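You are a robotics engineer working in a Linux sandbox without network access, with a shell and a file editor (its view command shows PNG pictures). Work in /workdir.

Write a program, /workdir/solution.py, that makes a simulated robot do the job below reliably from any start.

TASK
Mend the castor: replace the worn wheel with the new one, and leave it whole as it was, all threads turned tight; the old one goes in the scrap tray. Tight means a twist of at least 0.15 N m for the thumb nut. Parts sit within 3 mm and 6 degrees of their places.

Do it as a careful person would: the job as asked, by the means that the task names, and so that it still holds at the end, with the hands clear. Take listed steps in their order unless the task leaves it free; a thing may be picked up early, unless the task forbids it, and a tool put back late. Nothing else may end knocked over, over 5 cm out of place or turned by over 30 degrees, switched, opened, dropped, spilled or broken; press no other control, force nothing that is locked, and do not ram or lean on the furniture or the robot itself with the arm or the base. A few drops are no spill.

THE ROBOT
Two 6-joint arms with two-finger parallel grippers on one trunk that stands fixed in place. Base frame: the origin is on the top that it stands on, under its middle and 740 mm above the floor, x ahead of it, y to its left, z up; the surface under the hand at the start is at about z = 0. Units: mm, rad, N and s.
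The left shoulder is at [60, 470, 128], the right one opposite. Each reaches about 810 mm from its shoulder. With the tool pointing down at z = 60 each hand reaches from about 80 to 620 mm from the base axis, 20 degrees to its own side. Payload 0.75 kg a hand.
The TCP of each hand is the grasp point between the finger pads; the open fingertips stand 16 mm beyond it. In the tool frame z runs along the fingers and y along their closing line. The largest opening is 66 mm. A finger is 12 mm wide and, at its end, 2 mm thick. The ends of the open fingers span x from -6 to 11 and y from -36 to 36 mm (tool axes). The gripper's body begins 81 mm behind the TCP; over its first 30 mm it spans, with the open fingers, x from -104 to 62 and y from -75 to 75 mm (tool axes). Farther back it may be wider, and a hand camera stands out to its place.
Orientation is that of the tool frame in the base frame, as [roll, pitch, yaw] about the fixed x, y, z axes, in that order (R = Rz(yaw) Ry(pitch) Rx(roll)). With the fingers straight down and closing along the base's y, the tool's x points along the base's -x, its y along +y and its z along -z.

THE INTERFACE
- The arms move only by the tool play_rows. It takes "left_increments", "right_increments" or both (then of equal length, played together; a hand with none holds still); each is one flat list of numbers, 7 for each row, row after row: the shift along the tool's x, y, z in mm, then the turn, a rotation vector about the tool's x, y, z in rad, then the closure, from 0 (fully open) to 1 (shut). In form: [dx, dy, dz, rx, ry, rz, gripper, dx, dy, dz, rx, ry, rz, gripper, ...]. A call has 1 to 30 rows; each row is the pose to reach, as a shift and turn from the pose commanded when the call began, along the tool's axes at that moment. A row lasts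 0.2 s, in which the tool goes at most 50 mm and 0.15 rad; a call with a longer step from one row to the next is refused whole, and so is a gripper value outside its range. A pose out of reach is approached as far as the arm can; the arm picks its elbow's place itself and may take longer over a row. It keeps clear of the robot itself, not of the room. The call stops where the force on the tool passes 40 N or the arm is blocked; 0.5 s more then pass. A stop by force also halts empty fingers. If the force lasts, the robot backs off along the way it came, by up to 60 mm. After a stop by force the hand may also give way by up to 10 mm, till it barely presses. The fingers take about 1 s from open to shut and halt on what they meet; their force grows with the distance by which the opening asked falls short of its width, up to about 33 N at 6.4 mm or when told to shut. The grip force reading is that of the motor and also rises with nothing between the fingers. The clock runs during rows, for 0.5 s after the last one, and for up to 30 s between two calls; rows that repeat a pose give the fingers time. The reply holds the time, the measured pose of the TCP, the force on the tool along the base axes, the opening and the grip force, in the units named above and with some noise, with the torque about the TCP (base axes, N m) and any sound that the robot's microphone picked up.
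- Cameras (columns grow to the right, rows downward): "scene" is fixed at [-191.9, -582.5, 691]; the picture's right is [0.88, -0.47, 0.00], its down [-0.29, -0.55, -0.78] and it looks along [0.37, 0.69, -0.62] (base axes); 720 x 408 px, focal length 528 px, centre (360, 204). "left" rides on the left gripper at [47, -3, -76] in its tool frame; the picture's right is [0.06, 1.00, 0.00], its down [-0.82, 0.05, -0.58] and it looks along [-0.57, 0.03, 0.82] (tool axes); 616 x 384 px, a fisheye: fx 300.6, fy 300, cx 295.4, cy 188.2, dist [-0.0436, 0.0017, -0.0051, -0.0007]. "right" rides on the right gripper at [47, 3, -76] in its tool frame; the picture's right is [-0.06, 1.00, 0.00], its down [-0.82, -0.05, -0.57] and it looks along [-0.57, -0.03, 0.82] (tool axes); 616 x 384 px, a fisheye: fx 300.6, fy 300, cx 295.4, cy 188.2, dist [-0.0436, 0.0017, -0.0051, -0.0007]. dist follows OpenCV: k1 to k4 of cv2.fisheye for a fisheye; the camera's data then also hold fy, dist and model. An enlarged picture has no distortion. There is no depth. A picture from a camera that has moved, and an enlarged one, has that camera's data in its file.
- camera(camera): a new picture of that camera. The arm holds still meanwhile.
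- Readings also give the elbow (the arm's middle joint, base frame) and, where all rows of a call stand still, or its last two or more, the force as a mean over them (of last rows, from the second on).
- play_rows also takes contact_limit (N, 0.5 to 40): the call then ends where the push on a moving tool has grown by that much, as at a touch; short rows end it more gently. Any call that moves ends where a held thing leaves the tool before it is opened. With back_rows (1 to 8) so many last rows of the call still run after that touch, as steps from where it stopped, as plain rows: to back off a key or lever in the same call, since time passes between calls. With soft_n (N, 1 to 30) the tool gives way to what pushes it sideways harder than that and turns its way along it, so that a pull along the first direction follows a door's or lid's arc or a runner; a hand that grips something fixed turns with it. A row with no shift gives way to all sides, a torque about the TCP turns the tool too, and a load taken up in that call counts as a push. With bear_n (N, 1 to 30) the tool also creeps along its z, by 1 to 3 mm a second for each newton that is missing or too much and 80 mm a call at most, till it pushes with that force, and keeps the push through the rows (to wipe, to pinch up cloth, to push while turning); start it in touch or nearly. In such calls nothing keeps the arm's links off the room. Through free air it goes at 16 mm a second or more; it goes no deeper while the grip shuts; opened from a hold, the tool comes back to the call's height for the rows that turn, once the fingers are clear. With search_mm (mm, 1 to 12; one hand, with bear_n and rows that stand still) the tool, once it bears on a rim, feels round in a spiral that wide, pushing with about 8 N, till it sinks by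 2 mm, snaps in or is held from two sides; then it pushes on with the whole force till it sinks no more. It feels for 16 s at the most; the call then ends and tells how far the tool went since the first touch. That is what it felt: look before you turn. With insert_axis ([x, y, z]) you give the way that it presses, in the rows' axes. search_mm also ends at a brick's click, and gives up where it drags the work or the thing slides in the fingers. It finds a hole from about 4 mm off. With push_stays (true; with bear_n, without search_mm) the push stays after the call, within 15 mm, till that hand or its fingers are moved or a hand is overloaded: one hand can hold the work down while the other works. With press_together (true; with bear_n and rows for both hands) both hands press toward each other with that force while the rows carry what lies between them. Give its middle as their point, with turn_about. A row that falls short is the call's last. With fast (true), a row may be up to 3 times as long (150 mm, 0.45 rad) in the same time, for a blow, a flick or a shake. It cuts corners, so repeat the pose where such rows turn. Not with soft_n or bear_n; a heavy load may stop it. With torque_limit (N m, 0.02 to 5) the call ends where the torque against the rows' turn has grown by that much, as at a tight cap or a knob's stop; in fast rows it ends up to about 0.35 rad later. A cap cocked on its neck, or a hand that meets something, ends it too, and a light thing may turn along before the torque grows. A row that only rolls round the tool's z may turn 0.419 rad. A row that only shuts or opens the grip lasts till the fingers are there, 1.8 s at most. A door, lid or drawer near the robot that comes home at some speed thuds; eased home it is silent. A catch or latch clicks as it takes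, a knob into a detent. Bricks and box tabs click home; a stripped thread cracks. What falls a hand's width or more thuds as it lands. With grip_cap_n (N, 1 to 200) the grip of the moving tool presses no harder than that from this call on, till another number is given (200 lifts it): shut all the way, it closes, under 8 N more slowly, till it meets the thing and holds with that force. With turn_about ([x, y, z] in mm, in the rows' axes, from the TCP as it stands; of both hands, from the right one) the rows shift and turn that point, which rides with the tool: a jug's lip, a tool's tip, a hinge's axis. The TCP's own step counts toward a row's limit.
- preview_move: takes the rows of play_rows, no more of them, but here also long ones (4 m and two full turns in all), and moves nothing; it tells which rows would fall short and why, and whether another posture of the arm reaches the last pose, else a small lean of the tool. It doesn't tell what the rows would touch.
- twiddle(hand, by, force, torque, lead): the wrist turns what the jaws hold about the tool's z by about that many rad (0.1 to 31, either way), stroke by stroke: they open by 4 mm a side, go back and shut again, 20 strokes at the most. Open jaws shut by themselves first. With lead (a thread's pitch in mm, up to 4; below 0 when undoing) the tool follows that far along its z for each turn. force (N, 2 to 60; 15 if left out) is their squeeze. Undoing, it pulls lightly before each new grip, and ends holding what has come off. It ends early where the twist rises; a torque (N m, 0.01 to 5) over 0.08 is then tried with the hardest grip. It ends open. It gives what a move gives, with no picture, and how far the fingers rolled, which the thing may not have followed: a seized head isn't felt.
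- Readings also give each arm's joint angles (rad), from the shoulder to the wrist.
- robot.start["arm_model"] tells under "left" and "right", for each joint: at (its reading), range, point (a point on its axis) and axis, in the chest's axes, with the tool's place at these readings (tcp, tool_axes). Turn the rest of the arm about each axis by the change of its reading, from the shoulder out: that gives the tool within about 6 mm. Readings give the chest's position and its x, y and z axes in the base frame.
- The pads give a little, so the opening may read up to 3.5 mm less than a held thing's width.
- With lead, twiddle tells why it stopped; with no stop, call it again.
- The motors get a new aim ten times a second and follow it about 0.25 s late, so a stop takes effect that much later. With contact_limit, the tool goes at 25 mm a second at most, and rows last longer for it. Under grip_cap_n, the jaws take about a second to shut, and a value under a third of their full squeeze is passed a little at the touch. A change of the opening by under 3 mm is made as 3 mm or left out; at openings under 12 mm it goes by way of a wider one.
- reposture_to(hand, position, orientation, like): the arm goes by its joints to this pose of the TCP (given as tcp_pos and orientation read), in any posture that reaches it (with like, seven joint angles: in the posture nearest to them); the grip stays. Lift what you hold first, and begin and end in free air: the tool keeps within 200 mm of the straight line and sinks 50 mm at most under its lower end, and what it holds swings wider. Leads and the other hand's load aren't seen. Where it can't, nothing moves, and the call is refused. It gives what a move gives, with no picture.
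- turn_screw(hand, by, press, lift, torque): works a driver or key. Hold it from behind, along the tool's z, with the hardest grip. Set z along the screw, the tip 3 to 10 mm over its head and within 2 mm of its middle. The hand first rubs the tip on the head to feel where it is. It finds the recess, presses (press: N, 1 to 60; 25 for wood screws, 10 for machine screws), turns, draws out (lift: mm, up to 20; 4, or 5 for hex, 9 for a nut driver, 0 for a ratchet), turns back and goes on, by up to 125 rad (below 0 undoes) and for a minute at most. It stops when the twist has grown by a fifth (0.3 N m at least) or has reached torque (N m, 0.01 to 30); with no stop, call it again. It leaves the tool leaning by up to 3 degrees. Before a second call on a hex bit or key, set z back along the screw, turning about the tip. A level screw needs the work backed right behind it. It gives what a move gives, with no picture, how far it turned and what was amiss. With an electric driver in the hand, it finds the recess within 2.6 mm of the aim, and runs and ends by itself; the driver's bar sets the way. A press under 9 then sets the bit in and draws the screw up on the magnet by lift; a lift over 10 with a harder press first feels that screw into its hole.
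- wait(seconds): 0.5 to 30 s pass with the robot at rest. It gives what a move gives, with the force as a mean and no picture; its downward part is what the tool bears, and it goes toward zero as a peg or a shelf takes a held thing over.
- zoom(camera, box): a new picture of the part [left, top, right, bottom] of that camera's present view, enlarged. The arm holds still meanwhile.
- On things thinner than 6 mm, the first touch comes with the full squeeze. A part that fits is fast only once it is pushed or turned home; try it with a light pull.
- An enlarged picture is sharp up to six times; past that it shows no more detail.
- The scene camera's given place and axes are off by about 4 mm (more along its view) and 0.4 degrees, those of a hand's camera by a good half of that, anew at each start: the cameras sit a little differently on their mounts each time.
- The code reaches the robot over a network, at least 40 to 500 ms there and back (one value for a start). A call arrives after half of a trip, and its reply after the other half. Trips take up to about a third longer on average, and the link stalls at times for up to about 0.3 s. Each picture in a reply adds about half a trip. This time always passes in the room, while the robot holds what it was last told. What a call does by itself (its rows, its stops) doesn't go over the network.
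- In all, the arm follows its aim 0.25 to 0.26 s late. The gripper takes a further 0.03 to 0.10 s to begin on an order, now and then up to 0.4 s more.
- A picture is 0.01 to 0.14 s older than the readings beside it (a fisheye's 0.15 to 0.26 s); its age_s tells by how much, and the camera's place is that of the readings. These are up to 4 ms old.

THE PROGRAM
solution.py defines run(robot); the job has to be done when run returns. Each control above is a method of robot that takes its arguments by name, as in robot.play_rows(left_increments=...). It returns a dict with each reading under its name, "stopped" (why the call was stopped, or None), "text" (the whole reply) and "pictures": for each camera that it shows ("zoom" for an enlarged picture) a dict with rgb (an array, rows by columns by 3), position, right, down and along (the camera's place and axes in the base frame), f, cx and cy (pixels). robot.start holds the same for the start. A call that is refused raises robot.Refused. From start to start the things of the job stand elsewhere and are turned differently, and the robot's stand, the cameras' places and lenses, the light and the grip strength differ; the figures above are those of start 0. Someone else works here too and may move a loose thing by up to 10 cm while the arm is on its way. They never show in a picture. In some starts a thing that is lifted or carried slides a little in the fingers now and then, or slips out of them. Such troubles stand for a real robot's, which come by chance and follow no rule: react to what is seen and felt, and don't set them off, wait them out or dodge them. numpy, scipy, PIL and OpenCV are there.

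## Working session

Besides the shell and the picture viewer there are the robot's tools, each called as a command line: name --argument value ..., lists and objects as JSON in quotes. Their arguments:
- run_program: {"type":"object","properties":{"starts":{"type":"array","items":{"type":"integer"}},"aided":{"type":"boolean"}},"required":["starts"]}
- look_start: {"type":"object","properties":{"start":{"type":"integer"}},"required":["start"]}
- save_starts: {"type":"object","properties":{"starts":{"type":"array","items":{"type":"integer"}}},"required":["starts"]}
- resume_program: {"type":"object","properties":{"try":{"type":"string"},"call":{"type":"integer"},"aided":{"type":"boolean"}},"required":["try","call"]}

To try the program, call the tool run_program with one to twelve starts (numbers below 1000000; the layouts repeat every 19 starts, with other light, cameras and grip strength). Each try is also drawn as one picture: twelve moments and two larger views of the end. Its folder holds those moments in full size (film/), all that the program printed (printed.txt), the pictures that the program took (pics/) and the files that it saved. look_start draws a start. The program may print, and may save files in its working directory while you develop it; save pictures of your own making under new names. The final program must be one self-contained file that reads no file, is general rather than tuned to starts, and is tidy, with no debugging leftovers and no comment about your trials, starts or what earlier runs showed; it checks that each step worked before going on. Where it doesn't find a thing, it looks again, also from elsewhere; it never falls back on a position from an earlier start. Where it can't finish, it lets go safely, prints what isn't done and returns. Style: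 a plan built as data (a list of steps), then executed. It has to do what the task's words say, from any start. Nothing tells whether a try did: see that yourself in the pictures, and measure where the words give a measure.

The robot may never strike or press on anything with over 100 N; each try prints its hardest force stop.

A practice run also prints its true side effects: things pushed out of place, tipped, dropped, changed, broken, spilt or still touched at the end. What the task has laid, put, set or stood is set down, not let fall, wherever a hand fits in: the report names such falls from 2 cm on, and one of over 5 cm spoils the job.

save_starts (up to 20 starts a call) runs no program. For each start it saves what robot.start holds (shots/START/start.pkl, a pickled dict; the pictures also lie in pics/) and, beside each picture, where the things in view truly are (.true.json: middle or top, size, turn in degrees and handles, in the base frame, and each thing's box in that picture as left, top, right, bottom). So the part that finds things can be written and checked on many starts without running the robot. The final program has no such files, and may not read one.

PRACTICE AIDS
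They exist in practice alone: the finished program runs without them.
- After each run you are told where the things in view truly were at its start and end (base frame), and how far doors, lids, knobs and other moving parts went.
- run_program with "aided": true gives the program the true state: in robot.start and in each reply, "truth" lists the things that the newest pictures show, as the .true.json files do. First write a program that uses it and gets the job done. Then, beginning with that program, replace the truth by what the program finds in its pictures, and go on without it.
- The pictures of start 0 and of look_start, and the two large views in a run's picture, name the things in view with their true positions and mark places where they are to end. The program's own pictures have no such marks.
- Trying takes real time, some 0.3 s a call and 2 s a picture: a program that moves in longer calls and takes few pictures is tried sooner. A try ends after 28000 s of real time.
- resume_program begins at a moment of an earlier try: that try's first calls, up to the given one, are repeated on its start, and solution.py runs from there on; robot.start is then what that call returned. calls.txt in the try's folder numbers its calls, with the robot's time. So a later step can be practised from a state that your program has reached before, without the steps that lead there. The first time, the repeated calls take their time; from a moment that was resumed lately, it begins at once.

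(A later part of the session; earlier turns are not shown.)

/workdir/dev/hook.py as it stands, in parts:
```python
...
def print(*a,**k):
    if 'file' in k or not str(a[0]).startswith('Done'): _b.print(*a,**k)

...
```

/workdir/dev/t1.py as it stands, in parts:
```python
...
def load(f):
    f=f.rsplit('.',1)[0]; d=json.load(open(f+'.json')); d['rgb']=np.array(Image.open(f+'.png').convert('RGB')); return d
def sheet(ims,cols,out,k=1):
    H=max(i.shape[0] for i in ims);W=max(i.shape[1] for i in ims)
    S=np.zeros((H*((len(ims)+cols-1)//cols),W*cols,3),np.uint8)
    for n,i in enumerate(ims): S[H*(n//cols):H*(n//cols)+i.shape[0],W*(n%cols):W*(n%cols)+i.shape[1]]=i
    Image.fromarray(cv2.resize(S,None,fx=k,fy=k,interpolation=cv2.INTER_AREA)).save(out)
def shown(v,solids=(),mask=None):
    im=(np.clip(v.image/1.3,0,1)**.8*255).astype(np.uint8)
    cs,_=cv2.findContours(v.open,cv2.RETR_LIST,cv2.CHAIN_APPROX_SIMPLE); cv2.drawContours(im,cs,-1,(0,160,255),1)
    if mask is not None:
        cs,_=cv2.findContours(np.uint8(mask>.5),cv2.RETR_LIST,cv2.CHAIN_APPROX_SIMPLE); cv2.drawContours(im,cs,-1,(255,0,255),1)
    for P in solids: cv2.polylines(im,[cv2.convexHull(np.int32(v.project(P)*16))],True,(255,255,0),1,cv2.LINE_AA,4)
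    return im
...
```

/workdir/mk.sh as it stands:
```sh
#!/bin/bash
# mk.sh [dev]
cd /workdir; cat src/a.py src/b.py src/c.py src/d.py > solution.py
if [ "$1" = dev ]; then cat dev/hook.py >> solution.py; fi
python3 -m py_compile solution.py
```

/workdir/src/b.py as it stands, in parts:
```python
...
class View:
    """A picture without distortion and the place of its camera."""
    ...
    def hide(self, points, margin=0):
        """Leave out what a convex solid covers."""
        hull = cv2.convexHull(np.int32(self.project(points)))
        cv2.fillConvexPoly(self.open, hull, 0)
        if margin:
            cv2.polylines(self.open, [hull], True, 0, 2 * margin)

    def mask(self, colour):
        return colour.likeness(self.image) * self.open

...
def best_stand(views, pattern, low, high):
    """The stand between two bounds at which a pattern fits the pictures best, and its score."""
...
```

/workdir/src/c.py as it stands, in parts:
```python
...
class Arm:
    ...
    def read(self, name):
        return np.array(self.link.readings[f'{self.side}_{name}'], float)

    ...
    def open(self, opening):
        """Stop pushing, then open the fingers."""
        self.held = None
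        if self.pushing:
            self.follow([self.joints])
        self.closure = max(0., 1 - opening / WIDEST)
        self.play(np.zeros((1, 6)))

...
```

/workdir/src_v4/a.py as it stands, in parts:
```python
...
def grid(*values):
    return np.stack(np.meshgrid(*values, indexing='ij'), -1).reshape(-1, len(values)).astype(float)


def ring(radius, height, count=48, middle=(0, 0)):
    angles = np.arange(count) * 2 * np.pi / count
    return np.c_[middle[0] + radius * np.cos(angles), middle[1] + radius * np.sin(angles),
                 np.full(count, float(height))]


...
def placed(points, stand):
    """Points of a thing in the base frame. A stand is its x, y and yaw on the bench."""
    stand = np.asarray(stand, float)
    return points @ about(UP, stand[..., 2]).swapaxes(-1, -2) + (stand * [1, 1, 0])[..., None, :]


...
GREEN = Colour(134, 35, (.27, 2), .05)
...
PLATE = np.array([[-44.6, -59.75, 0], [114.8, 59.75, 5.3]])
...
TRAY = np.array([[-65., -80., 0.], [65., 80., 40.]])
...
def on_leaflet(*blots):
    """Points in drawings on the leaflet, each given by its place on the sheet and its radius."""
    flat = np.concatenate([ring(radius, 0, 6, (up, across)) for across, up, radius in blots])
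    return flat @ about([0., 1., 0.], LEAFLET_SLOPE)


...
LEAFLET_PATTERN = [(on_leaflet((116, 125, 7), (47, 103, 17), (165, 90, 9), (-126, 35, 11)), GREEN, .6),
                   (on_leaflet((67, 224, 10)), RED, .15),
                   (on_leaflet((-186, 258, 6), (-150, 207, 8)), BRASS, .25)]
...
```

```bash
cd /workdir && ./mk.sh && for s in 133 134; do echo == $s; grep -n "DROP" runs/041_start$s/log.txt; awk '/DROP thumb nut/{f=1} f{print; n++} n>48{exit}' runs/041_start$s/log.txt | cut -c1-230; done
```

```text
== 133
118:DROP thumb nut
142:DROP spacer
169:DROP worn wheel
DROP thumb nut
97 216s l put_aside.hover.cross n12 [ 34.2 167.3 138.3] y0.42 t0.7 F[ 2 -5  1] T0.03 w65.9 load[ 34.5 167.3 130.9] true[25 83 0 t0 y-11] |heard: thud
!!!!! the thumb nut is no longer in the fingers
98 217s l open n1 [ 33.9 167.7 138.1] y0.42 t0.6 F[ 3 -5  1] T0.01 w65.9
99 zoom find.near_and_far.look.picture
     fit thumb nut from [26.5 82.9  0. ] to [26.4 83.7  0.2] tilt 0.7 sup 0.95 [((25), (83), 0, 0)]
     sight thumb nut [26.4 83.7  0.2] top [0. 0. 1.]
===== take off the spacer real 86 s
100 222s l fetch.pick_up.hover.cross n11 [ -2.7   1.4 133.8] y0.00 t0.5 F[-2  8 -2] T-0.01 w65.9
101 223s l fetch.pick_up.open n1 [ -1.7   1.2 134. ] y-0.00 t0.5 F[-2  7 -2] T-0.01 w46.0
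102 zoom fetch.pick_up.look.picture
     align [-0.3 -0.1  0.1] sup 0.68
103 226s l fetch.pick_up.settle.glide n6 [ -0.6  -1.9 101.6] y-0.00 t0.4 F[ 0 -1  2] T0.03 w46.0
104 227s l fetch.pick_up.settle.trim.glide n2 [ 1.4  1.6 97.8] y0.00 t0.7 F[ 0 -2  1] T0.00 w46.0
105 228s l fetch.pick_up.settle.glide n2 [  1.4   0.9 104. ] y-0.00 t0.1 F[ 1 -1 -3] T0.00 w46.0
106 230s l fetch.pick_up.settle.glide n2 [  1.7   0.3 102.5] y0.00 t0.1 F[0 3 0] T0.01 w46.0
107 231s l fetch.pick_up.settle.trim.glide n2 [  0.7   0.1 102.1] y0.00 t0.2 F[-1  3  0] T-0.02 w46.0
108 zoom fetch.pick_up.look.picture
     align [-0.3 -0.1  0. ] sup 0.64
109 233s l fetch.pick_up.settle.glide n2 [-0.3 -0.4 94. ] y0.00 t0.2 F[ 0 -1  2] T0.02 w46.0
110 235s l fetch.pick_up.settle.glide n7 [-1.6 -1.8 81.8] y-0.00 t0.3 F[ 1 -1  3] T0.04 w46.0
111 237s l fetch.pick_up.settle.trim.glide n2 [-0.3  0.8 79.8] y-0.00 t0.4 F[0 0 2] T0.04 w46.0
112 238s l fetch.pick_up.shut n1 [-0.8  0.5 79.7] y-0.00 t0.6 F[ 2 -6  6] T0.07 w29.8
113 242s l fetch.pick_up.take_hold.lift.glide n13 [ -1.6   0.5 135. ] y-0.01 t0.7 F[ 1  0 -4] T0.05 w29.8 load[ -0.7   0.6 129.3] true[-1 1 130 t0 y-93]
DROP spacer
114 245s l put_aside.hover.cross n11 [ 33.  151.1 136.1] y-0.01 t0.5 F[ 3 -5  0] T0.02 w65.7 load[ 33.8 151.  130.3] true[26 77 11 t0 y-95] |heard: thud
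!!!!! the spacer is no longer in the fingers
115 246s l open n1 [ 32.4 151.8 136.1] y-0.01 t0.5 F[ 4 -6  0] T-0.02 w65.7
116 zoom find.near_and_far.look.picture
117 camera find.near_and_far.lookouts.scene
     fit spacer from [122.9   6.7   0. ] to [124.8  14.1   0. ] tilt 0.3 sup 0.58 [((26), (77), 11, 0)]
     sight spacer [120.9   4.8   0.1] top [ 1. -0.  0.]
===== put the worn wheel in the scrap tray real 98 s
118 251s l fetch.pick_up.hover.rest.cross n14 [ 39.  351.2 298.7] y-0.00 t1.0 F[ 1 -2 -4] T-0.01 w65.7
119 257s r fetch.pick_up.hover.cross n22 [  1.1  -1.4 121.1] y-0.00 t9.0 F[ -3 -10  -2] T-0.01 w65.9
120 258s r fetch.pick_up.open n1 [  1.1  -1.3 121.1] y-0.00 t9.0 F[-3 -9 -2] T0.00 w65.9
121 zoom fetch.pick_up.look.picture
     align [-0.3  0.2  0.7] sup 0.67
122 260s r fetch.pick_up.settle.glide n5 [ 0.6  0.3 96.7] y-0.00 t8.3 F[ 4 11  1] T-0.03 w65.9
123 262s r fetch.pick_up.settle.glide n2 [ 0.   0.8 92.1] y0.00 t8.7 F[ 0 -3  1] T-0.01 w65.9
124 zoom fetch.pick_up.look.picture
     align [-0.5  0.1 -0.1] sup 0.69
125 263s r fetch.pick_up.settle.glide n2 [ 1.2  0.6 86.5] y0.00 t8.8 F[0 1 2] T0.00 w65.9
126 266s r fetch.pick_up.settle.glide n9 [ 0.1 -1.5 63.9] y-0.01 t8.6 F[1 2 3] T-0.03 w65.9
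127 267s r fetch.pick_up.settle.trim.glide n2 [-1.3 -0.5 62.7] y-0.01 t8.6 F[-1 -2  2] T-0.04 w65.9
128 269s r fetch.pick_up.settle.trim.glide n2 [-0.4  0.7 60.9] y-0.01 t8.3 F[0 2 2] T-0.03 w65.9
129 270s r fetch.pick_up.settle.glide n2 [ 0.3 -1.  62.2] y0.00 t8.6 F[-2 -6 -1] T0.01 w65.9
130 271s r fetch.pick_up.settle.trim.glide n2 [ 0.8  1.2 63.9] y0.00 t8.6 F[-1 -1  0] T-0.01 w65.9
131 273s r fetch.pick_up.settle.trim.glide n2 [ 0.4 -0.4 63.9] y0.00 t8.7 F[ 0 -5  0] T0.02 w65.9
== 134
45:DROP cap
152:DROP thumb nut
172:DROP spacer
200:DROP worn wheel
DROP thumb nut
129 310s l put_aside.hover.cross n12 [-35.5 161.5 138.6] y0.28 t17.4 F[ 2 -6  2] T0.01 w65.9 load[-37.1 160.9 129. ] true[-11 85 0 t0 y-19] |heard: thud
!!!!! the thumb nut is no longer in the fingers
130 311s l open n1 [-35.5 161.8 138.5] y0.28 t17.4 F[ 2 -4  0] T0.04 w65.9
131 zoom find.near_and_far.look.picture
     fit thumb nut from [-14.4  84.5   0. ] to [-11.9  85.8  -0. ] tilt 0.0 sup 0.82 [((-11), (85), 0, 0)]
     sight thumb nut [-11.9  85.8  -0. ] top [0. 0. 1.]
===== take off the spacer real 130 s
132 315s l fetch.pick_up.hover.cross n11 [ -4.1   3.3 131.1] y-0.01 t8.4 F[-2  8 -2] T-0.02 w65.9
133 316s l fetch.pick_up.open n1 [ -4.6   3.  131.2] y-0.01 t8.6 F[-1  4 -1] T0.01 w46.0
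134 zoom fetch.pick_up.look.picture
     align [-0.1 -0.1 -0.2] sup 0.62
135 319s l fetch.pick_up.settle.glide n5 [  1.5  -1.1 102.9] y-0.00 t8.8 F[ 1 -1  2] T-0.02 w46.0
136 320s l fetch.pick_up.settle.trim.glide n2 [  0.4   0.4 101.5] y0.00 t9.2 F[0 0 0] T-0.04 w46.0
137 zoom fetch.pick_up.look.picture
     align [0.1 0.1 0. ] sup 0.59
138 321s l fetch.pick_up.settle.glide n2 [-0.2 -0.2 95.6] y-0.00 t8.4 F[ 0 -1  2] T0.01 w46.0
139 323s l fetch.pick_up.settle.glide n7 [-0.1  0.1 81.4] y-0.01 t8.6 F[ 1 -1  3] T0.00 w46.0
140 324s l fetch.pick_up.shut n1 [-0.8  0.4 80.3] y-0.00 t8.9 F[-1  0  5] T-0.03 w29.8
141 328s l fetch.pick_up.take_hold.lift.glide n13 [ -0.2   1.1 133.7] y0.01 t9.0 F[ 0 -2 -3] T-0.01 w29.8 load[  0.6   1.1 127.4] true[0 1 127 t0 y-89]
DROP spacer
142 331s l put_aside.hover.cross n11 [-34.9 143.3 137.9] y0.11 t8.7 F[ 2 -4  2] T0.00 w65.7 load[-34.1 143.2 131.6] true[-11 82 11 t180 y68] |heard: thud
!!!!! the spacer is no longer in the fingers
143 332s l open n1 [-35.1 144.  137.3] y0.11 t8.7 F[ 2 -5  1] T0.00 w65.7
144 zoom find.near_and_far.look.picture
145 camera find.near_and_far.lookouts.scene
     fit spacer from [  72.4 -173.8    0. ] to [  70.6 -175.     0. ] tilt -0.1 sup 0.44 [((-11), (82), 11, 180)]
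146 337s l find.near_and_far.lookouts.rest.cross n16 [ 87.3 363.6 296.9] y0.01 t0.9 F[-1 -1 -3] T0.01 w65.7
147 camera find.near_and_far.lookouts.scene
     fit spacer from [117.5  10.    0. ] to [118.5   6.9   0.2] tilt 0.0 sup 0.68 [((-11), (82), 11, 180)]
     fit spacer from [114.8  13.3   5.3] to [115.8  10.1   5.5] tilt 0.0 sup 0.68 [((-11), (82), 11, 180)]
148 zoom find.near_and_far.lookouts
     fit spacer from [117.1   9.6   0. ] to [117.2  10.7  -0. ] tilt -0.0 sup 0.35 [((-11), (82), 11, 180)]
     fit spacer from [114.4  12.9   5.3] to [114.2  10.9   5.4] tilt -0.2 sup 0.23 [((-11), (82), 11, 180)]
     fit spacer from [ 4.3 73.6  0. ] to [-8.  77.6 -0.3] tilt 0.3 sup 0.82 [((-11), (82), 11, 180)]
     sight spacer [-8.  77.6 -0.3] top [0. 0. 1.]
===== put the worn wheel in the scrap tray real 144 s
149 344s r fetch.pick_up.hover.cross n22 [  2.4  -0.6 124.6] y-0.00 t17.0 F[-3 -8 -2] T-0.01 w65.9
150 345s r fetch.pick_up.open n1 [  2.4  -0.5 124.6] y-0.00 t17.0 F[-3 -9 -2] T0.04 w65.9
151 zoom fetch.pick_up.look.picture
     align [-0.  -0.1 -0. ] sup 0.76
152 347s r fetch.pick_up.settle.glide n5 [-0.7 -0.1 94.4] y-0.00 t17.4 F[ 4 10  0] T0.02 w65.9
153 zoom fetch.pick_up.look.picture
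     align [ 0.  -0.1  0.4] sup 0.68
154 348s r fetch.pick_up.settle.glide n2 [-0.1 -0.6 86.5] y0.00 t17.3 F[ 4 10  0] T-0.03 w65.9
155 351s r fetch.pick_up.settle.glide n9 [ 0.6 -0.2 64.1] y-0.00 t17.0 F[0 0 3] T0.01 w65.9
156 352s r fetch.pick_up.shut n1 [ 0.5 -0.2 63.9] y-0.00 t17.0 F[1 1 6] T0.02 w57.0
157 356s r fetch.pick_up.take_hold.lift.glide n15 [  0.5   0.1 131.7] y0.00 t17.1 F[ 1  2 -3] T0.02 w57.0 load[  0.    0.  119.8] true[0 0 119 t0 y-90]
DROP worn wheel
```

```bash
cd /workdir && ./mk.sh && cmp solution.py dev/clean_v4.py && echo same && grep -n -i -E "truth|debug|open\(.*['\"]|imwrite|pickle|start [0-9]" solution.py; md5sum solution.py
```

```text
same
807288f62be7fb417b2f8b16c1783379  solution.py
```

run_program --starts '[200,201,202,203,204,205,206,207,208,209,210,211]'

```text
start 200: the program ran to its end; ended at 846 s after 391 calls; force stops 0; side effects: none; picture: runs/042_start200/film.png
truly, at the start (base frame, mm): new wheel middle [196.0, 232.0, 11.0], turned -168.0 degrees; hub cap middle [240.0, -20.0, 87.0], turned -90.0 degrees; worn wheel middle [240.0, -20.0, 63.0], turned -90.0 degrees; scrap tray top [240.0, -260.0, 4.0], turned -90.0 degrees; scrap tray middle [240.0, -260.0, 20.0], turned -90.0 degrees; leaflet middle [561.0, -37.0, 133.0], turned -92.0 degrees
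truly, at the end (base frame, mm): new wheel middle [240.0, -20.0, 63.0], turned -173.0 degrees; hub cap middle [240.0, -20.0, 87.0], turned -91.0 degrees; worn wheel middle [243.0, -256.0, 15.0], turned -35.0 degrees; scrap tray top [240.0, -260.0, 4.0], turned -90.0 degrees; scrap tray middle [240.0, -260.0, 20.0], turned -90.0 degrees
Done: find the things
Done: take off the cap
Done: undo the thumb nut
Done: lay the thumb nut aside
Done: take off the spacer
Setback (put the worn wheel in the scrap tray): the worn wheel is no longer in the fingers
Done: put the worn wheel in the scrap tray
Setback (fit the new wheel): the new wheel is no longer in the fingers
Done: fit the new wheel
Done: fit the spacer
Done: put the thumb nut on the axle
The thumb nut has taken a twist of 0.31 N m
Done: turn the thumb nut tight
Done: put the cap on
Done: press the cap home
Done: take the hands clear

start 201: the program ran to its end; ended at 613 s after 349 calls; force stops 0; side effects: none; picture: runs/042_start201/film.png
truly, at the start (base frame, mm): new wheel middle [193.0, 264.0, 11.0], turned 133.0 degrees; hub cap middle [190.0, -20.0, 87.0], turned -90.0 degrees; worn wheel middle [190.0, -20.0, 63.0], turned -90.0 degrees; scrap tray top [190.0, -260.0, 4.0], turned -90.0 degrees; leaflet middle [459.0, 33.0, 133.0], turned -94.0 degrees; scrap tray middle [190.0, -260.0, 20.0], turned -90.0 degrees
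truly, at the end (base frame, mm): new wheel middle [190.0, -21.0, 63.0], turned 134.0 degrees; hub cap middle [190.0, -20.0, 87.0], turned -89.0 degrees; worn wheel middle [191.0, -259.0, 15.0], turned -90.0 degrees; scrap tray top [190.0, -260.0, 4.0], turned -90.0 degrees; scrap tray middle [190.0, -260.0, 20.0], turned -90.0 degrees
Done: find the things
Done: take off the cap
Done: undo the thumb nut
Done: lay the thumb nut aside
Done: take off the spacer
Done: put the worn wheel in the scrap tray
Done: fit the new wheel
Done: fit the spacer
Done: put the thumb nut on the axle
The thumb nut has taken a twist of 0.58 N m
Done: turn the thumb nut tight
Done: put the cap on
Done: press the cap home
Done: take the hands clear

start 202: the program ran to its end; ended at 660 s after 331 calls; force stops 0; side effects: none; picture: runs/042_start202/film.png
truly, at the start (base frame, mm): new wheel middle [325.0, 258.0, 11.0], turned 136.0 degrees; hub cap middle [290.0, 30.0, 87.0], turned -90.0 degrees; worn wheel middle [290.0, 30.0, 63.0], turned -90.0 degrees; scrap tray top [290.0, -210.0, 4.0], turned -90.0 degrees; leaflet middle [519.0, 115.0, 133.0], turned -86.0 degrees; scrap tray middle [290.0, -210.0, 20.0], turned -90.0 degrees
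truly, at the end (base frame, mm): new wheel middle [291.0, 30.0, 63.0], turned 135.0 degrees; hub cap middle [290.0, 30.0, 87.0], turned -109.0 degrees; worn wheel middle [293.0, -211.0, 15.0], turned 73.0 degrees; scrap tray top [290.0, -210.0, 4.0], turned -90.0 degrees; scrap tray middle [290.0, -210.0, 20.0], turned -90.0 degrees
Done: find the things
Done: take off the cap
Done: undo the thumb nut
Done: lay the thumb nut aside
Done: take off the spacer
Done: put the worn wheel in the scrap tray
Done: fit the new wheel
Done: fit the spacer
Done: put the thumb nut on the axle
The thumb nut has taken a twist of 0.58 N m
Done: turn the thumb nut tight
Done: put the cap on
Done: press the cap home
Done: take the hands clear

start 203: the program ran to its end; ended at 626 s after 344 calls; force stops 0; side effects: none; picture: runs/042_start203/film.png
truly, at the start (base frame, mm): new wheel middle [230.0, 228.0, 11.0], turned -11.0 degrees; hub cap middle [190.0, 80.0, 87.0], turned -90.0 degrees; worn wheel middle [190.0, 80.0, 63.0], turned -90.0 degrees; scrap tray top [190.0, -160.0, 4.0], turned -90.0 degrees; leaflet middle [435.0, 183.0, 133.0], turned -75.0 degrees
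truly, at the end (base frame, mm): new wheel middle [190.0, 80.0, 63.0], turned -10.0 degrees; hub cap middle [190.0, 80.0, 87.0], turned -91.0 degrees; worn wheel middle [191.0, -158.0, 15.0], turned -57.0 degrees; scrap tray top [190.0, -160.0, 4.0], turned -90.0 degrees; leaflet middle [435.0, 183.0, 133.0], turned -75.0 degrees; scrap tray middle [190.0, -160.0, 20.0], turned -90.0 degrees
Done: find the things
Done: take off the cap
Done: undo the thumb nut
Done: lay the thumb nut aside
Done: take off the spacer
Done: put the worn wheel in the scrap tray
Done: fit the new wheel
Done: fit the spacer
Done: put the thumb nut on the axle
The thumb nut has taken a twist of 0.30 N m
Done: turn the thumb nut tight
Done: put the cap on
Done: press the cap home
Done: take the hands clear

start 204: the program ran to its end; ended at 568 s after 333 calls; force stops 0; side effects: none; picture: runs/042_start204/film.png
truly, at the start (base frame, mm): new wheel middle [278.0, -69.0, 11.0], turned -64.0 degrees; hub cap middle [240.0, 30.0, 87.0], turned -90.0 degrees; worn wheel middle [240.0, 30.0, 63.0], turned -90.0 degrees; scrap tray top [240.0, -210.0, 4.0], turned -90.0 degrees; scrap tray middle [240.0, -210.0, 20.0], turned -90.0 degrees; leaflet middle [527.0, -64.0, 133.0], turned -99.0 degrees
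truly, at the end (base frame, mm): new wheel middle [240.0, 30.0, 63.0], turned -106.0 degrees; hub cap middle [240.0, 30.0, 89.0], turned -91.0 degrees; worn wheel middle [242.0, -210.0, 15.0], turned -88.0 degrees; scrap tray top [240.0, -210.0, 4.0], turned -90.0 degrees; scrap tray middle [240.0, -210.0, 20.0], turned -90.0 degrees
Done: find the things
Done: take off the cap
Done: undo the thumb nut
Done: lay the thumb nut aside
Done: take off the spacer
Done: put the worn wheel in the scrap tray
Done: fit the new wheel
Done: fit the spacer
Done: put the thumb nut on the axle
The thumb nut has taken a twist of 0.44 N m
Done: turn the thumb nut tight
Done: put the cap on
Done: press the cap home
Done: take the hands clear

start 205: the program ran to its end; ended at 315 s after 150 calls; force stops 0; side effects: none; picture: runs/042_start205/film.png
truly, at the start (base frame, mm): new wheel middle [364.0, 126.0, 11.0], turned 131.0 degrees; hub cap middle [240.0, -20.0, 87.0], turned -90.0 degrees; worn wheel middle [240.0, -20.0, 63.0], turned -90.0 degrees; scrap tray top [240.0, -260.0, 4.0], turned -90.0 degrees; scrap tray middle [240.0, -260.0, 20.0], turned -90.0 degrees; leaflet middle [551.0, -58.0, 133.0], turned -94.0 degrees
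truly, at the end (base frame, mm): new wheel middle [364.0, 126.0, 11.0], turned 131.0 degrees; hub cap middle [240.0, -20.0, 87.0], turned -90.0 degrees; worn wheel middle [240.0, -20.0, 63.0], turned -90.0 degrees; scrap tray top [240.0, -260.0, 4.0], turned -90.0 degrees; scrap tray middle [240.0, -260.0, 20.0], turned -90.0 degrees
Setback (find the things): the leaflet is nowhere to be seen
Setback (find the things): the leaflet is nowhere to be seen
Setback (find the things): the leaflet is nowhere to be seen
Not done: find the things; take off the cap; undo the thumb nut; lay the thumb nut aside; take off the spacer; put the worn wheel in the scrap tray; fit the new wheel; fit the spacer; put the thumb nut on the axle; turn the thumb nut tight; put the cap on; press the cap home; take the hands clear

start 206: the program ran to its end; ended at 1107 s after 526 calls; force stops 0; side effects: none; picture: runs/042_start206/film.png
truly, at the start (base frame, mm): new wheel middle [229.0, 224.0, 11.0], turned 57.0 degrees; hub cap middle [140.0, 30.0, 87.0], turned -90.0 degrees; worn wheel middle [140.0, 30.0, 63.0], turned -90.0 degrees; scrap tray top [140.0, -210.0, 4.0], turned -90.0 degrees; leaflet middle [448.0, -3.0, 133.0], turned -93.0 degrees; scrap tray middle [140.0, -210.0, 20.0], turned -90.0 degrees
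truly, at the end (base frame, mm): new wheel middle [140.0, 30.0, 63.0], turned 57.0 degrees; hub cap middle [140.0, 30.0, 87.0], turned -91.0 degrees; worn wheel middle [141.0, -211.0, 15.0], turned -73.0 degrees; scrap tray top [140.0, -210.0, 4.0], turned -90.0 degrees; scrap tray middle [140.0, -210.0, 20.0], turned -90.0 degrees
Done: find the things
Done: take off the cap
Done: undo the thumb nut
Done: lay the thumb nut aside
Done: take off the spacer
Done: put the worn wheel in the scrap tray
Done: fit the new wheel
Done: fit the spacer
Done: put the thumb nut on the axle
The thumb nut has taken a twist of 0.32 N m
Done: turn the thumb nut tight
Done: put the cap on
Done: press the cap home
Done: take the hands clear

start 207: the program ran to its end; ended at 547 s after 340 calls; force stops 0; side effects: none; picture: runs/042_start207/film.png
truly, at the start (base frame, mm): new wheel middle [194.0, 10.0, 11.0], turned 54.0 degrees; hub cap middle [290.0, -70.0, 87.0], turned -90.0 degrees; worn wheel middle [290.0, -70.0, 63.0], turned -90.0 degrees; scrap tray top [290.0, -310.0, 4.0], turned -90.0 degrees; scrap tray middle [290.0, -310.0, 20.0], turned -90.0 degrees; leaflet middle [568.0, -113.0, 133.0], turned -77.0 degrees
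truly, at the end (base frame, mm): new wheel middle [290.0, -70.0, 63.0], turned 46.0 degrees; hub cap middle [290.0, -70.0, 87.0], turned -71.0 degrees; worn wheel middle [289.0, -309.0, 15.0], turned -90.0 degrees; scrap tray top [290.0, -310.0, 4.0], turned -90.0 degrees; scrap tray middle [290.0, -310.0, 20.0], turned -90.0 degrees
Done: find the things
Done: take off the cap
Done: undo the thumb nut
Done: lay the thumb nut aside
Done: take off the spacer
Done: put the worn wheel in the scrap tray
Done: fit the new wheel
Done: fit the spacer
Setback (put the thumb nut on the axle): the thumb nut is not where it was expected
Done: put the thumb nut on the axle
The thumb nut has taken a twist of 0.53 N m
Done: turn the thumb nut tight
Done: put the cap on
Done: press the cap home
Done: take the hands clear

start 208: the program ran to its end; ended at 677 s after 381 calls; force stops 0; side effects: none; picture: runs/042_start208/film.png
truly, at the start (base frame, mm): new wheel middle [293.0, 73.0, 11.0], turned -154.0 degrees; hub cap middle [240.0, -70.0, 87.0], turned -90.0 degrees; worn wheel middle [240.0, -70.0, 63.0], turned -90.0 degrees; scrap tray top [240.0, -310.0, 4.0], turned -90.0 degrees; leaflet middle [516.0, -105.0, 133.0], turned -79.0 degrees; scrap tray middle [240.0, -310.0, 20.0], turned -90.0 degrees
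truly, at the end (base frame, mm): new wheel middle [240.0, -69.0, 63.0], turned 1.0 degrees; hub cap middle [240.0, -70.0, 87.0], turned -94.0 degrees; worn wheel middle [244.0, -309.0, 15.0], turned -90.0 degrees; scrap tray top [240.0, -310.0, 4.0], turned -90.0 degrees; scrap tray middle [240.0, -310.0, 20.0], turned -90.0 degrees
Done: find the things
Done: take off the cap
Setback (undo the thumb nut): the thumb nut is no longer in the fingers
Setback (undo the thumb nut): the right hand was stopped on its way
Done: undo the thumb nut
Done: lay the thumb nut aside
Done: take off the spacer
Done: put the worn wheel in the scrap tray
Done: fit the new wheel
Done: fit the spacer
Done: put the thumb nut on the axle
The thumb nut has taken a twist of 0.40 N m
Done: turn the thumb nut tight
Done: put the cap on
Done: press the cap home
Done: take the hands clear

start 209: the program ran to its end; ended at 571 s after 318 calls; force stops 0; side effects: none; picture: runs/042_start209/film.png
truly, at the start (base frame, mm): new wheel middle [163.0, 166.0, 11.0], turned 142.0 degrees; hub cap middle [190.0, 30.0, 87.0], turned -90.0 degrees; worn wheel middle [190.0, 30.0, 63.0], turned -90.0 degrees; scrap tray top [190.0, -210.0, 4.0], turned -90.0 degrees; leaflet middle [426.0, 137.0, 133.0], turned -84.0 degrees; scrap tray middle [190.0, -210.0, 20.0], turned -90.0 degrees
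truly, at the end (base frame, mm): new wheel middle [190.0, 30.0, 63.0], turned 142.0 degrees; hub cap middle [190.0, 30.0, 89.0], turned -159.0 degrees; worn wheel middle [188.0, -210.0, 15.0], turned -89.0 degrees; scrap tray top [190.0, -210.0, 4.0], turned -90.0 degrees; scrap tray middle [190.0, -210.0, 20.0], turned -90.0 degrees; leaflet middle [426.0, 137.0, 133.0], turned -84.0 degrees
Done: find the things
Done: take off the cap
Done: undo the thumb nut
Done: lay the thumb nut aside
Done: take off the spacer
Done: put the worn wheel in the scrap tray
Done: fit the new wheel
Done: fit the spacer
Done: put the thumb nut on the axle
The thumb nut has taken a twist of 0.37 N m
Done: turn the thumb nut tight
Done: put the cap on
Done: press the cap home
Done: take the hands clear

start 210: the program ran to its end; ended at 871 s after 404 calls; force stops 0; side effects: none; picture: runs/042_start210/film.png
truly, at the start (base frame, mm): new wheel middle [191.0, 199.0, 11.0], turned 28.0 degrees; hub cap middle [140.0, 30.0, 87.0], turned -90.0 degrees; worn wheel middle [140.0, 30.0, 63.0], turned -90.0 degrees; scrap tray top [140.0, -210.0, 4.0], turned -90.0 degrees; leaflet middle [404.0, -36.0, 133.0], turned -93.0 degrees; scrap tray middle [140.0, -210.0, 20.0], turned -90.0 degrees
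truly, at the end (base frame, mm): new wheel middle [140.0, 29.0, 63.0], turned 28.0 degrees; hub cap middle [140.0, 30.0, 87.0], turned -90.0 degrees; worn wheel middle [137.0, -209.0, 15.0], turned -89.0 degrees; scrap tray top [140.0, -210.0, 4.0], turned -90.0 degrees; scrap tray middle [140.0, -210.0, 20.0], turned -90.0 degrees; leaflet middle [404.0, -36.0, 133.0], turned -93.0 degrees
Done: find the things
Done: take off the cap
Done: undo the thumb nut
Done: lay the thumb nut aside
Done: take off the spacer
Done: put the worn wheel in the scrap tray
Done: fit the new wheel
Done: fit the spacer
Done: put the thumb nut on the axle
The thumb nut has taken a twist of 0.42 N m
Done: turn the thumb nut tight
Done: put the cap on
Done: press the cap home
Done: take the hands clear

start 211: the program ran to its end; ended at 588 s after 347 calls; force stops 0; side effects: none; picture: runs/042_start211/film.png
truly, at the start (base frame, mm): new wheel middle [146.0, 274.0, 11.0], turned 126.0 degrees; hub cap middle [240.0, 80.0, 87.0], turned -90.0 degrees; worn wheel middle [240.0, 80.0, 63.0], turned -90.0 degrees; scrap tray top [240.0, -160.0, 4.0], turned -90.0 degrees; scrap tray middle [240.0, -160.0, 20.0], turned -90.0 degrees; leaflet middle [488.0, 124.0, 133.0], turned -90.0 degrees
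truly, at the end (base frame, mm): new wheel middle [240.0, 80.0, 63.0], turned 126.0 degrees; hub cap middle [240.0, 80.0, 87.0], turned -95.0 degrees; worn wheel middle [239.0, -157.0, 15.0], turned 56.0 degrees; scrap tray top [240.0, -160.0, 4.0], turned -90.0 degrees; scrap tray middle [240.0, -160.0, 20.0], turned -90.0 degrees; leaflet middle [488.0, 124.0, 133.0], turned -90.0 degrees
Done: find the things
Done: take off the cap
Done: undo the thumb nut
Done: lay the thumb nut aside
Done: take off the spacer
Done: put the worn wheel in the scrap tray
Done: fit the new wheel
Done: fit the spacer
Done: put the thumb nut on the axle
The thumb nut has taken a twist of 0.48 N m
Done: turn the thumb nut tight
Done: put the cap on
Done: press the cap home
Done: take the hands clear
```

```bash
cd /workdir && ls runs/042_start205 runs/042_start205/pics | head -60; sed -n 1,30p runs/042_start205/calls.txt | cut -c1-160
```

```text
runs/042_start205:
calls.txt
film
film.png
pics
printed.txt
solution.py

runs/042_start205/pics:
000_left.json
000_left.png
000_right.json
000_right.png
000_scene.json
000_scene.png
004_scene.json
004_scene.png
005_scene.json
005_scene.png
006_scene.json
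006_scene.png
007_scene.json
007_scene.png
008_zoom.json
008_zoom.png
009_zoom.json
009_zoom.png
010_zoom.json
010_zoom.png
011_zoom.json
011_zoom.png
012_zoom.json
012_zoom.png
013_zoom.json
013_zoom.png
016_zoom.json
016_zoom.png
018_zoom.json
018_zoom.png
021_zoom.json
021_zoom.png
023_zoom.json
023_zoom.png
029_zoom.json
029_zoom.png
031_zoom.json
031_zoom.png
034_zoom.json
034_zoom.png
036_zoom.json
036_zoom.png
042_zoom.json
042_zoom.png
044_zoom.json
044_zoom.png
047_zoom.json
047_zoom.png
049_zoom.json
049_zoom.png
055_zoom.json
1 4.2 s play_rows
2 8.1 s play_rows
3 8.3 s camera
4 9.3 s camera
5 9.8 s camera
6 10.1 s camera
7 10.4 s zoom
8 10.8 s zoom
9 11.2 s zoom
10 11.5 s zoom
11 11.9 s zoom
12 12.2 s zoom
13 16.5 s play_rows
14 16.7 s zoom
15 20.8 s play_rows
16 20.9 s zoom
17 25.2 s play_rows
18 25.4 s zoom
19 29.7 s play_rows
20 29.9 s zoom
21 33.6 s play_rows
22 37.1 s play_rows
23 41.1 s play_rows
24 41.3 s zoom
25 45.4 s play_rows
26 45.6 s zoom
27 49.9 s play_rows
28 50.1 s zoom
29 54.4 s play_rows
30 54.6 s zoom
```

View /workdir/runs/042_start205/film.png

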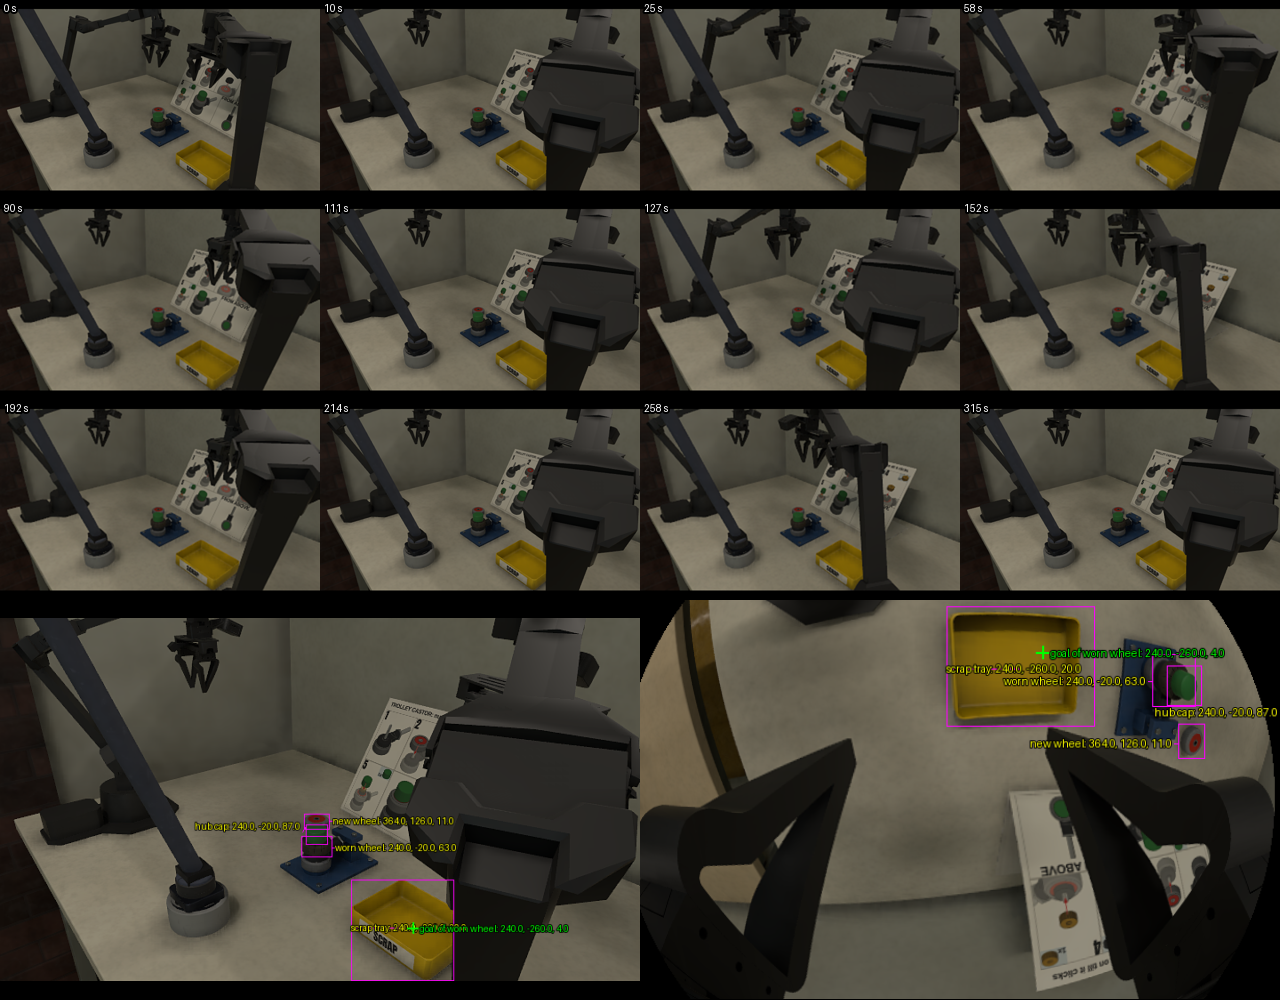

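```bash
cd /workdir && cat runs/042_start205/pics/007_scene.json | head -c 600; echo; cat runs/042_start205/pics/008_zoom.json | head -c 600; echo; ls shots | tr '\n' ' '; sed -n 1,40p dev/t1.py
```

```text
{"position": [-265.1, -617.4, 507.9], "right": [0.7601, -0.6498, 0.0], "down": [-0.2706, -0.3166, -0.9091], "along": [0.5907, 0.691, -0.4165], "f": 523.2, "cx": 360.0, "cy": 204.0, "age_s": 0.051}
{"position": [-265.1, -617.4, 507.9], "right": [0.7601, -0.6498, 0.0], "down": [-0.2706, -0.3166, -0.9091], "along": [0.5907, 0.691, -0.4165], "f": 1308.1, "cx": 537.5, "cy": -44.8, "age_s": 0.044}
0 1 10 11 12 13 14 15 16 17 18 2 3 4 5 6 7 8 9 import sys,json,pickle,time,glob
from PIL import Image
for f in 'abcd': exec(open(f'/workdir/src/{f}.py').read())
np.set_printoptions(precision=2,suppress=True,linewidth=170)
C={0:(190,30),1:(140,30),2:(240,80),3:(240,-20),4:(240,-20),5:(90,80),6:(140,30),7:(140,30),8:(290,-120),9:(140,-20),10:(240,-20),11:(190,-20),12:(290,30),13:(190,80),14:(240,30),15:(240,-20),16:(140,30),17:(290,-70),18:(240,-70)}
def truth(s):
    T={}
    for f in glob.glob(f'shots/{s}/pics/*.true.json'):
        d=json.load(open(f))
        for t in (d if isinstance(d,list) else d['things']):
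            if 'centre' in t: T[t['name']]=t
    return T
def load(f):
    f=f.rsplit('.',1)[0]; d=json.load(open(f+'.json')); d['rgb']=np.array(Image.open(f+'.png').convert('RGB')); return d
def sheet(ims,cols,out,k=1):
    H=max(i.shape[0] for i in ims);W=max(i.shape[1] for i in ims)
    S=np.zeros((H*((len(ims)+cols-1)//cols),W*cols,3),np.uint8)
    for n,i in enumerate(ims): S[H*(n//cols):H*(n//cols)+i.shape[0],W*(n%cols):W*(n%cols)+i.shape[1]]=i
    Image.fromarray(cv2.resize(S,None,fx=k,fy=k,interpolation=cv2.INTER_AREA)).save(out)
def shown(v,solids=(),mask=None):
    im=(np.clip(v.image/1.3,0,1)**.8*255).astype(np.uint8)
    cs,_=cv2.findContours(v.open,cv2.RETR_LIST,cv2.CHAIN_APPROX_SIMPLE); cv2.drawContours(im,cs,-1,(0,160,255),1)
    if mask is not None:
        cs,_=cv2.findContours(np.uint8(mask>.5),cv2.RETR_LIST,cv2.CHAIN_APPROX_SIMPLE); cv2.drawContours(im,cs,-1,(255,0,255),1)
    for P in solids: cv2.polylines(im,[cv2.convexHull(np.int32(v.project(P)*16))],True,(255,255,0),1,cv2.LINE_AA,4)
    return im
if __name__=='__main__':
  for s in range(19):
    st=pickle.load(open(f'shots/{s}/start.pkl','rb')); v=View(st['pictures']['scene']); T=truth(s); c=np.array([*C[s],0.]); t=time.time()
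    j,sc=best_stand([v],JIG_PATTERN,[*WORK_AREA[0],-np.pi],[*WORK_AREA[1],np.pi]); f=fit_stand(v,JIG_SOLIDS,j,10); o=f.values-c
    tr,sc2=best_stand([v],TRAY_PATTERN,[*WORK_AREA[0],-np.pi/2],[*WORK_AREA[1],np.pi/2]); g=fit_stand(v,TRAY_SOLIDS,tr,15)
    lf,sc3=best_stand([v],LEAFLET_PATTERN,[*WORK_AREA[0],-.7],[*WORK_AREA[1]+[150,0],.7])
    L=T.get('leaflet',{'centre':[375,-41],'yaw':-81}); a=np.radians(L['yaw']+90); l0=np.array([L['centre'][0]-96.5*np.cos(a),L['centre'][1]-96.5*np.sin(a),a])
    W=sightings(v,NEW_WHEEL,[(0,lambda p:leaflet_distance(np.linspace(v.position,p,60),lf).min()>0)])
    print(s,'jig',j-c,'%.2f'%sc,o,'%.2f'%f.support,'| tray',tr-c-o+[0,240,0],'%.2f'%sc2,g.values-c-o+[0,240,0],'%.2f'%g.support,'| leaf',lf-l0-o,'%.2f'%sc3,'| wheel',[((w.values[:2]-T['new wheel']['centre'][:2]-o[:2]).round(),round(w.support,2)) for w in W],'%.1fs'%(time.time()-t))
  for h in ('left','right'):
    K=Chain(st['arm_model'][h],np.array(st['chest position'])); q=np.random.default_rng(0).uniform([-1,-.5,.3,-1,.5,-3],[1.3,1,2,1,2,3],(200,6)); q2,_=K.inverse(*K.forward(q)); print(abs(q2-q).max(0)*1000)
    print(K.inverse(np.array(st[h+'_tcp_pos']),Rotation.from_euler('xyz',st[h+'_orientation']).as_matrix()),st[h+'_joint angles'])
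```

View /workdir/runs/042_start205/pics/007_scene.png

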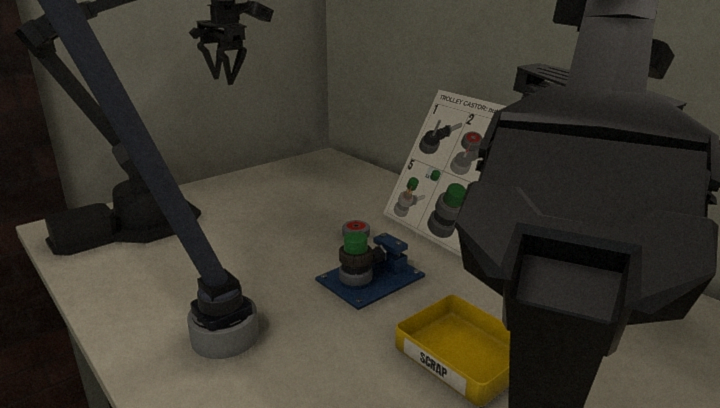

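```bash
cd /workdir && cat > dev/t7.py <<'E'
import sys; sys.argv=sys.argv[:1]
__name__='x'; exec(open('dev/t1.py').read())
D='runs/042_start205/pics/'
fs=sorted(glob.glob(D+'*.png')); fs=[f for f in fs if 'scene' in f or 'zoom' in f][:24]
jig=np.array([240,-20,0.]); a=np.radians(-94+90); l0=np.array([551-96.5*np.cos(a),-58-96.5*np.sin(a),a])
ims=[]
for f in fs:
    v=View(load(f))
    v.hide(placed(np.r_[grid(*PLATE.T), ring(30, 105)], jig)); v.hide(placed(grid(*TRAY.T), np.array([240,-260,0.])), margin=3)
    s,sc=best_stand([v], LEAFLET_PATTERN, [*(jig[:2] + [90, -250]), -.7],[*(jig[:2] + [330, 350]), .7])
    print(f[-13:],s-l0,'%.2f'%sc)
    im=shown(v,[placed(np.r_[on_leaflet((-210,0,0),(210,0,0),(210,297,0),(-210,297,0))],s)],v.mask(GREEN)); cv2.putText(im,f[-13:-4]+' %.2f'%sc,(5,40),0,1.3,(255,0,0),3)
    ims.append(cv2.resize(im,(400,300)))
sheet(ims[:1]+ims[4:],5,'v/leaf205.png',.8)
E
python3 dev/t7.py
```

```text
000_scene.png [-10.19  -3.82  -0.01] 0.64
004_scene.png [-13.5   -3.65  -0.03] 0.53
005_scene.png [-12.61  -4.15  -0.02] 0.52
006_scene.png [-13.5   -3.65  -0.03] 0.54
007_scene.png [-11.78  -4.64  -0.01] 0.53
/008_zoom.png [-126.74 -220.73   -0.63] 0.00
/009_zoom.png [-126.74 -220.73   -0.63] 0.00
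/010_zoom.png [-112.74  -38.73    0.52] 0.01
/011_zoom.png [-94.82 -28.99  -0.7 ] 0.31
/012_zoom.png [-18.59  -2.29  -0.06] 0.30
/013_zoom.png [-16.74 -14.73   0.02] 0.01
/016_zoom.png [112.86 306.27  -0.21] 0.15
/018_zoom.png [9.73 0.04 0.08] 0.59
/021_zoom.png [5.93 7.14 0.03] 0.51
/023_zoom.png [-125.74  213.05   -0.65] 0.07
/029_zoom.png [ -30.74 -106.73   -0.41] 0.12
/031_zoom.png [ 46.76 -13.06   0.06] 0.56
/034_zoom.png [-47.02 -18.16  -0.75] 0.28
/036_zoom.png [-130.45   78.98   -0.62] 0.20
/042_zoom.png [-112.74   69.27    0.54] 0.00
/044_zoom.png [49.26 55.27  0.67] 0.26
/047_zoom.png [  -6.24 -148.23    0.67] 0.24
/049_zoom.png [-126.74 -220.73   -0.63] 0.00
/055_zoom.png [ 11.6  -29.23   0.09] 0.15
```

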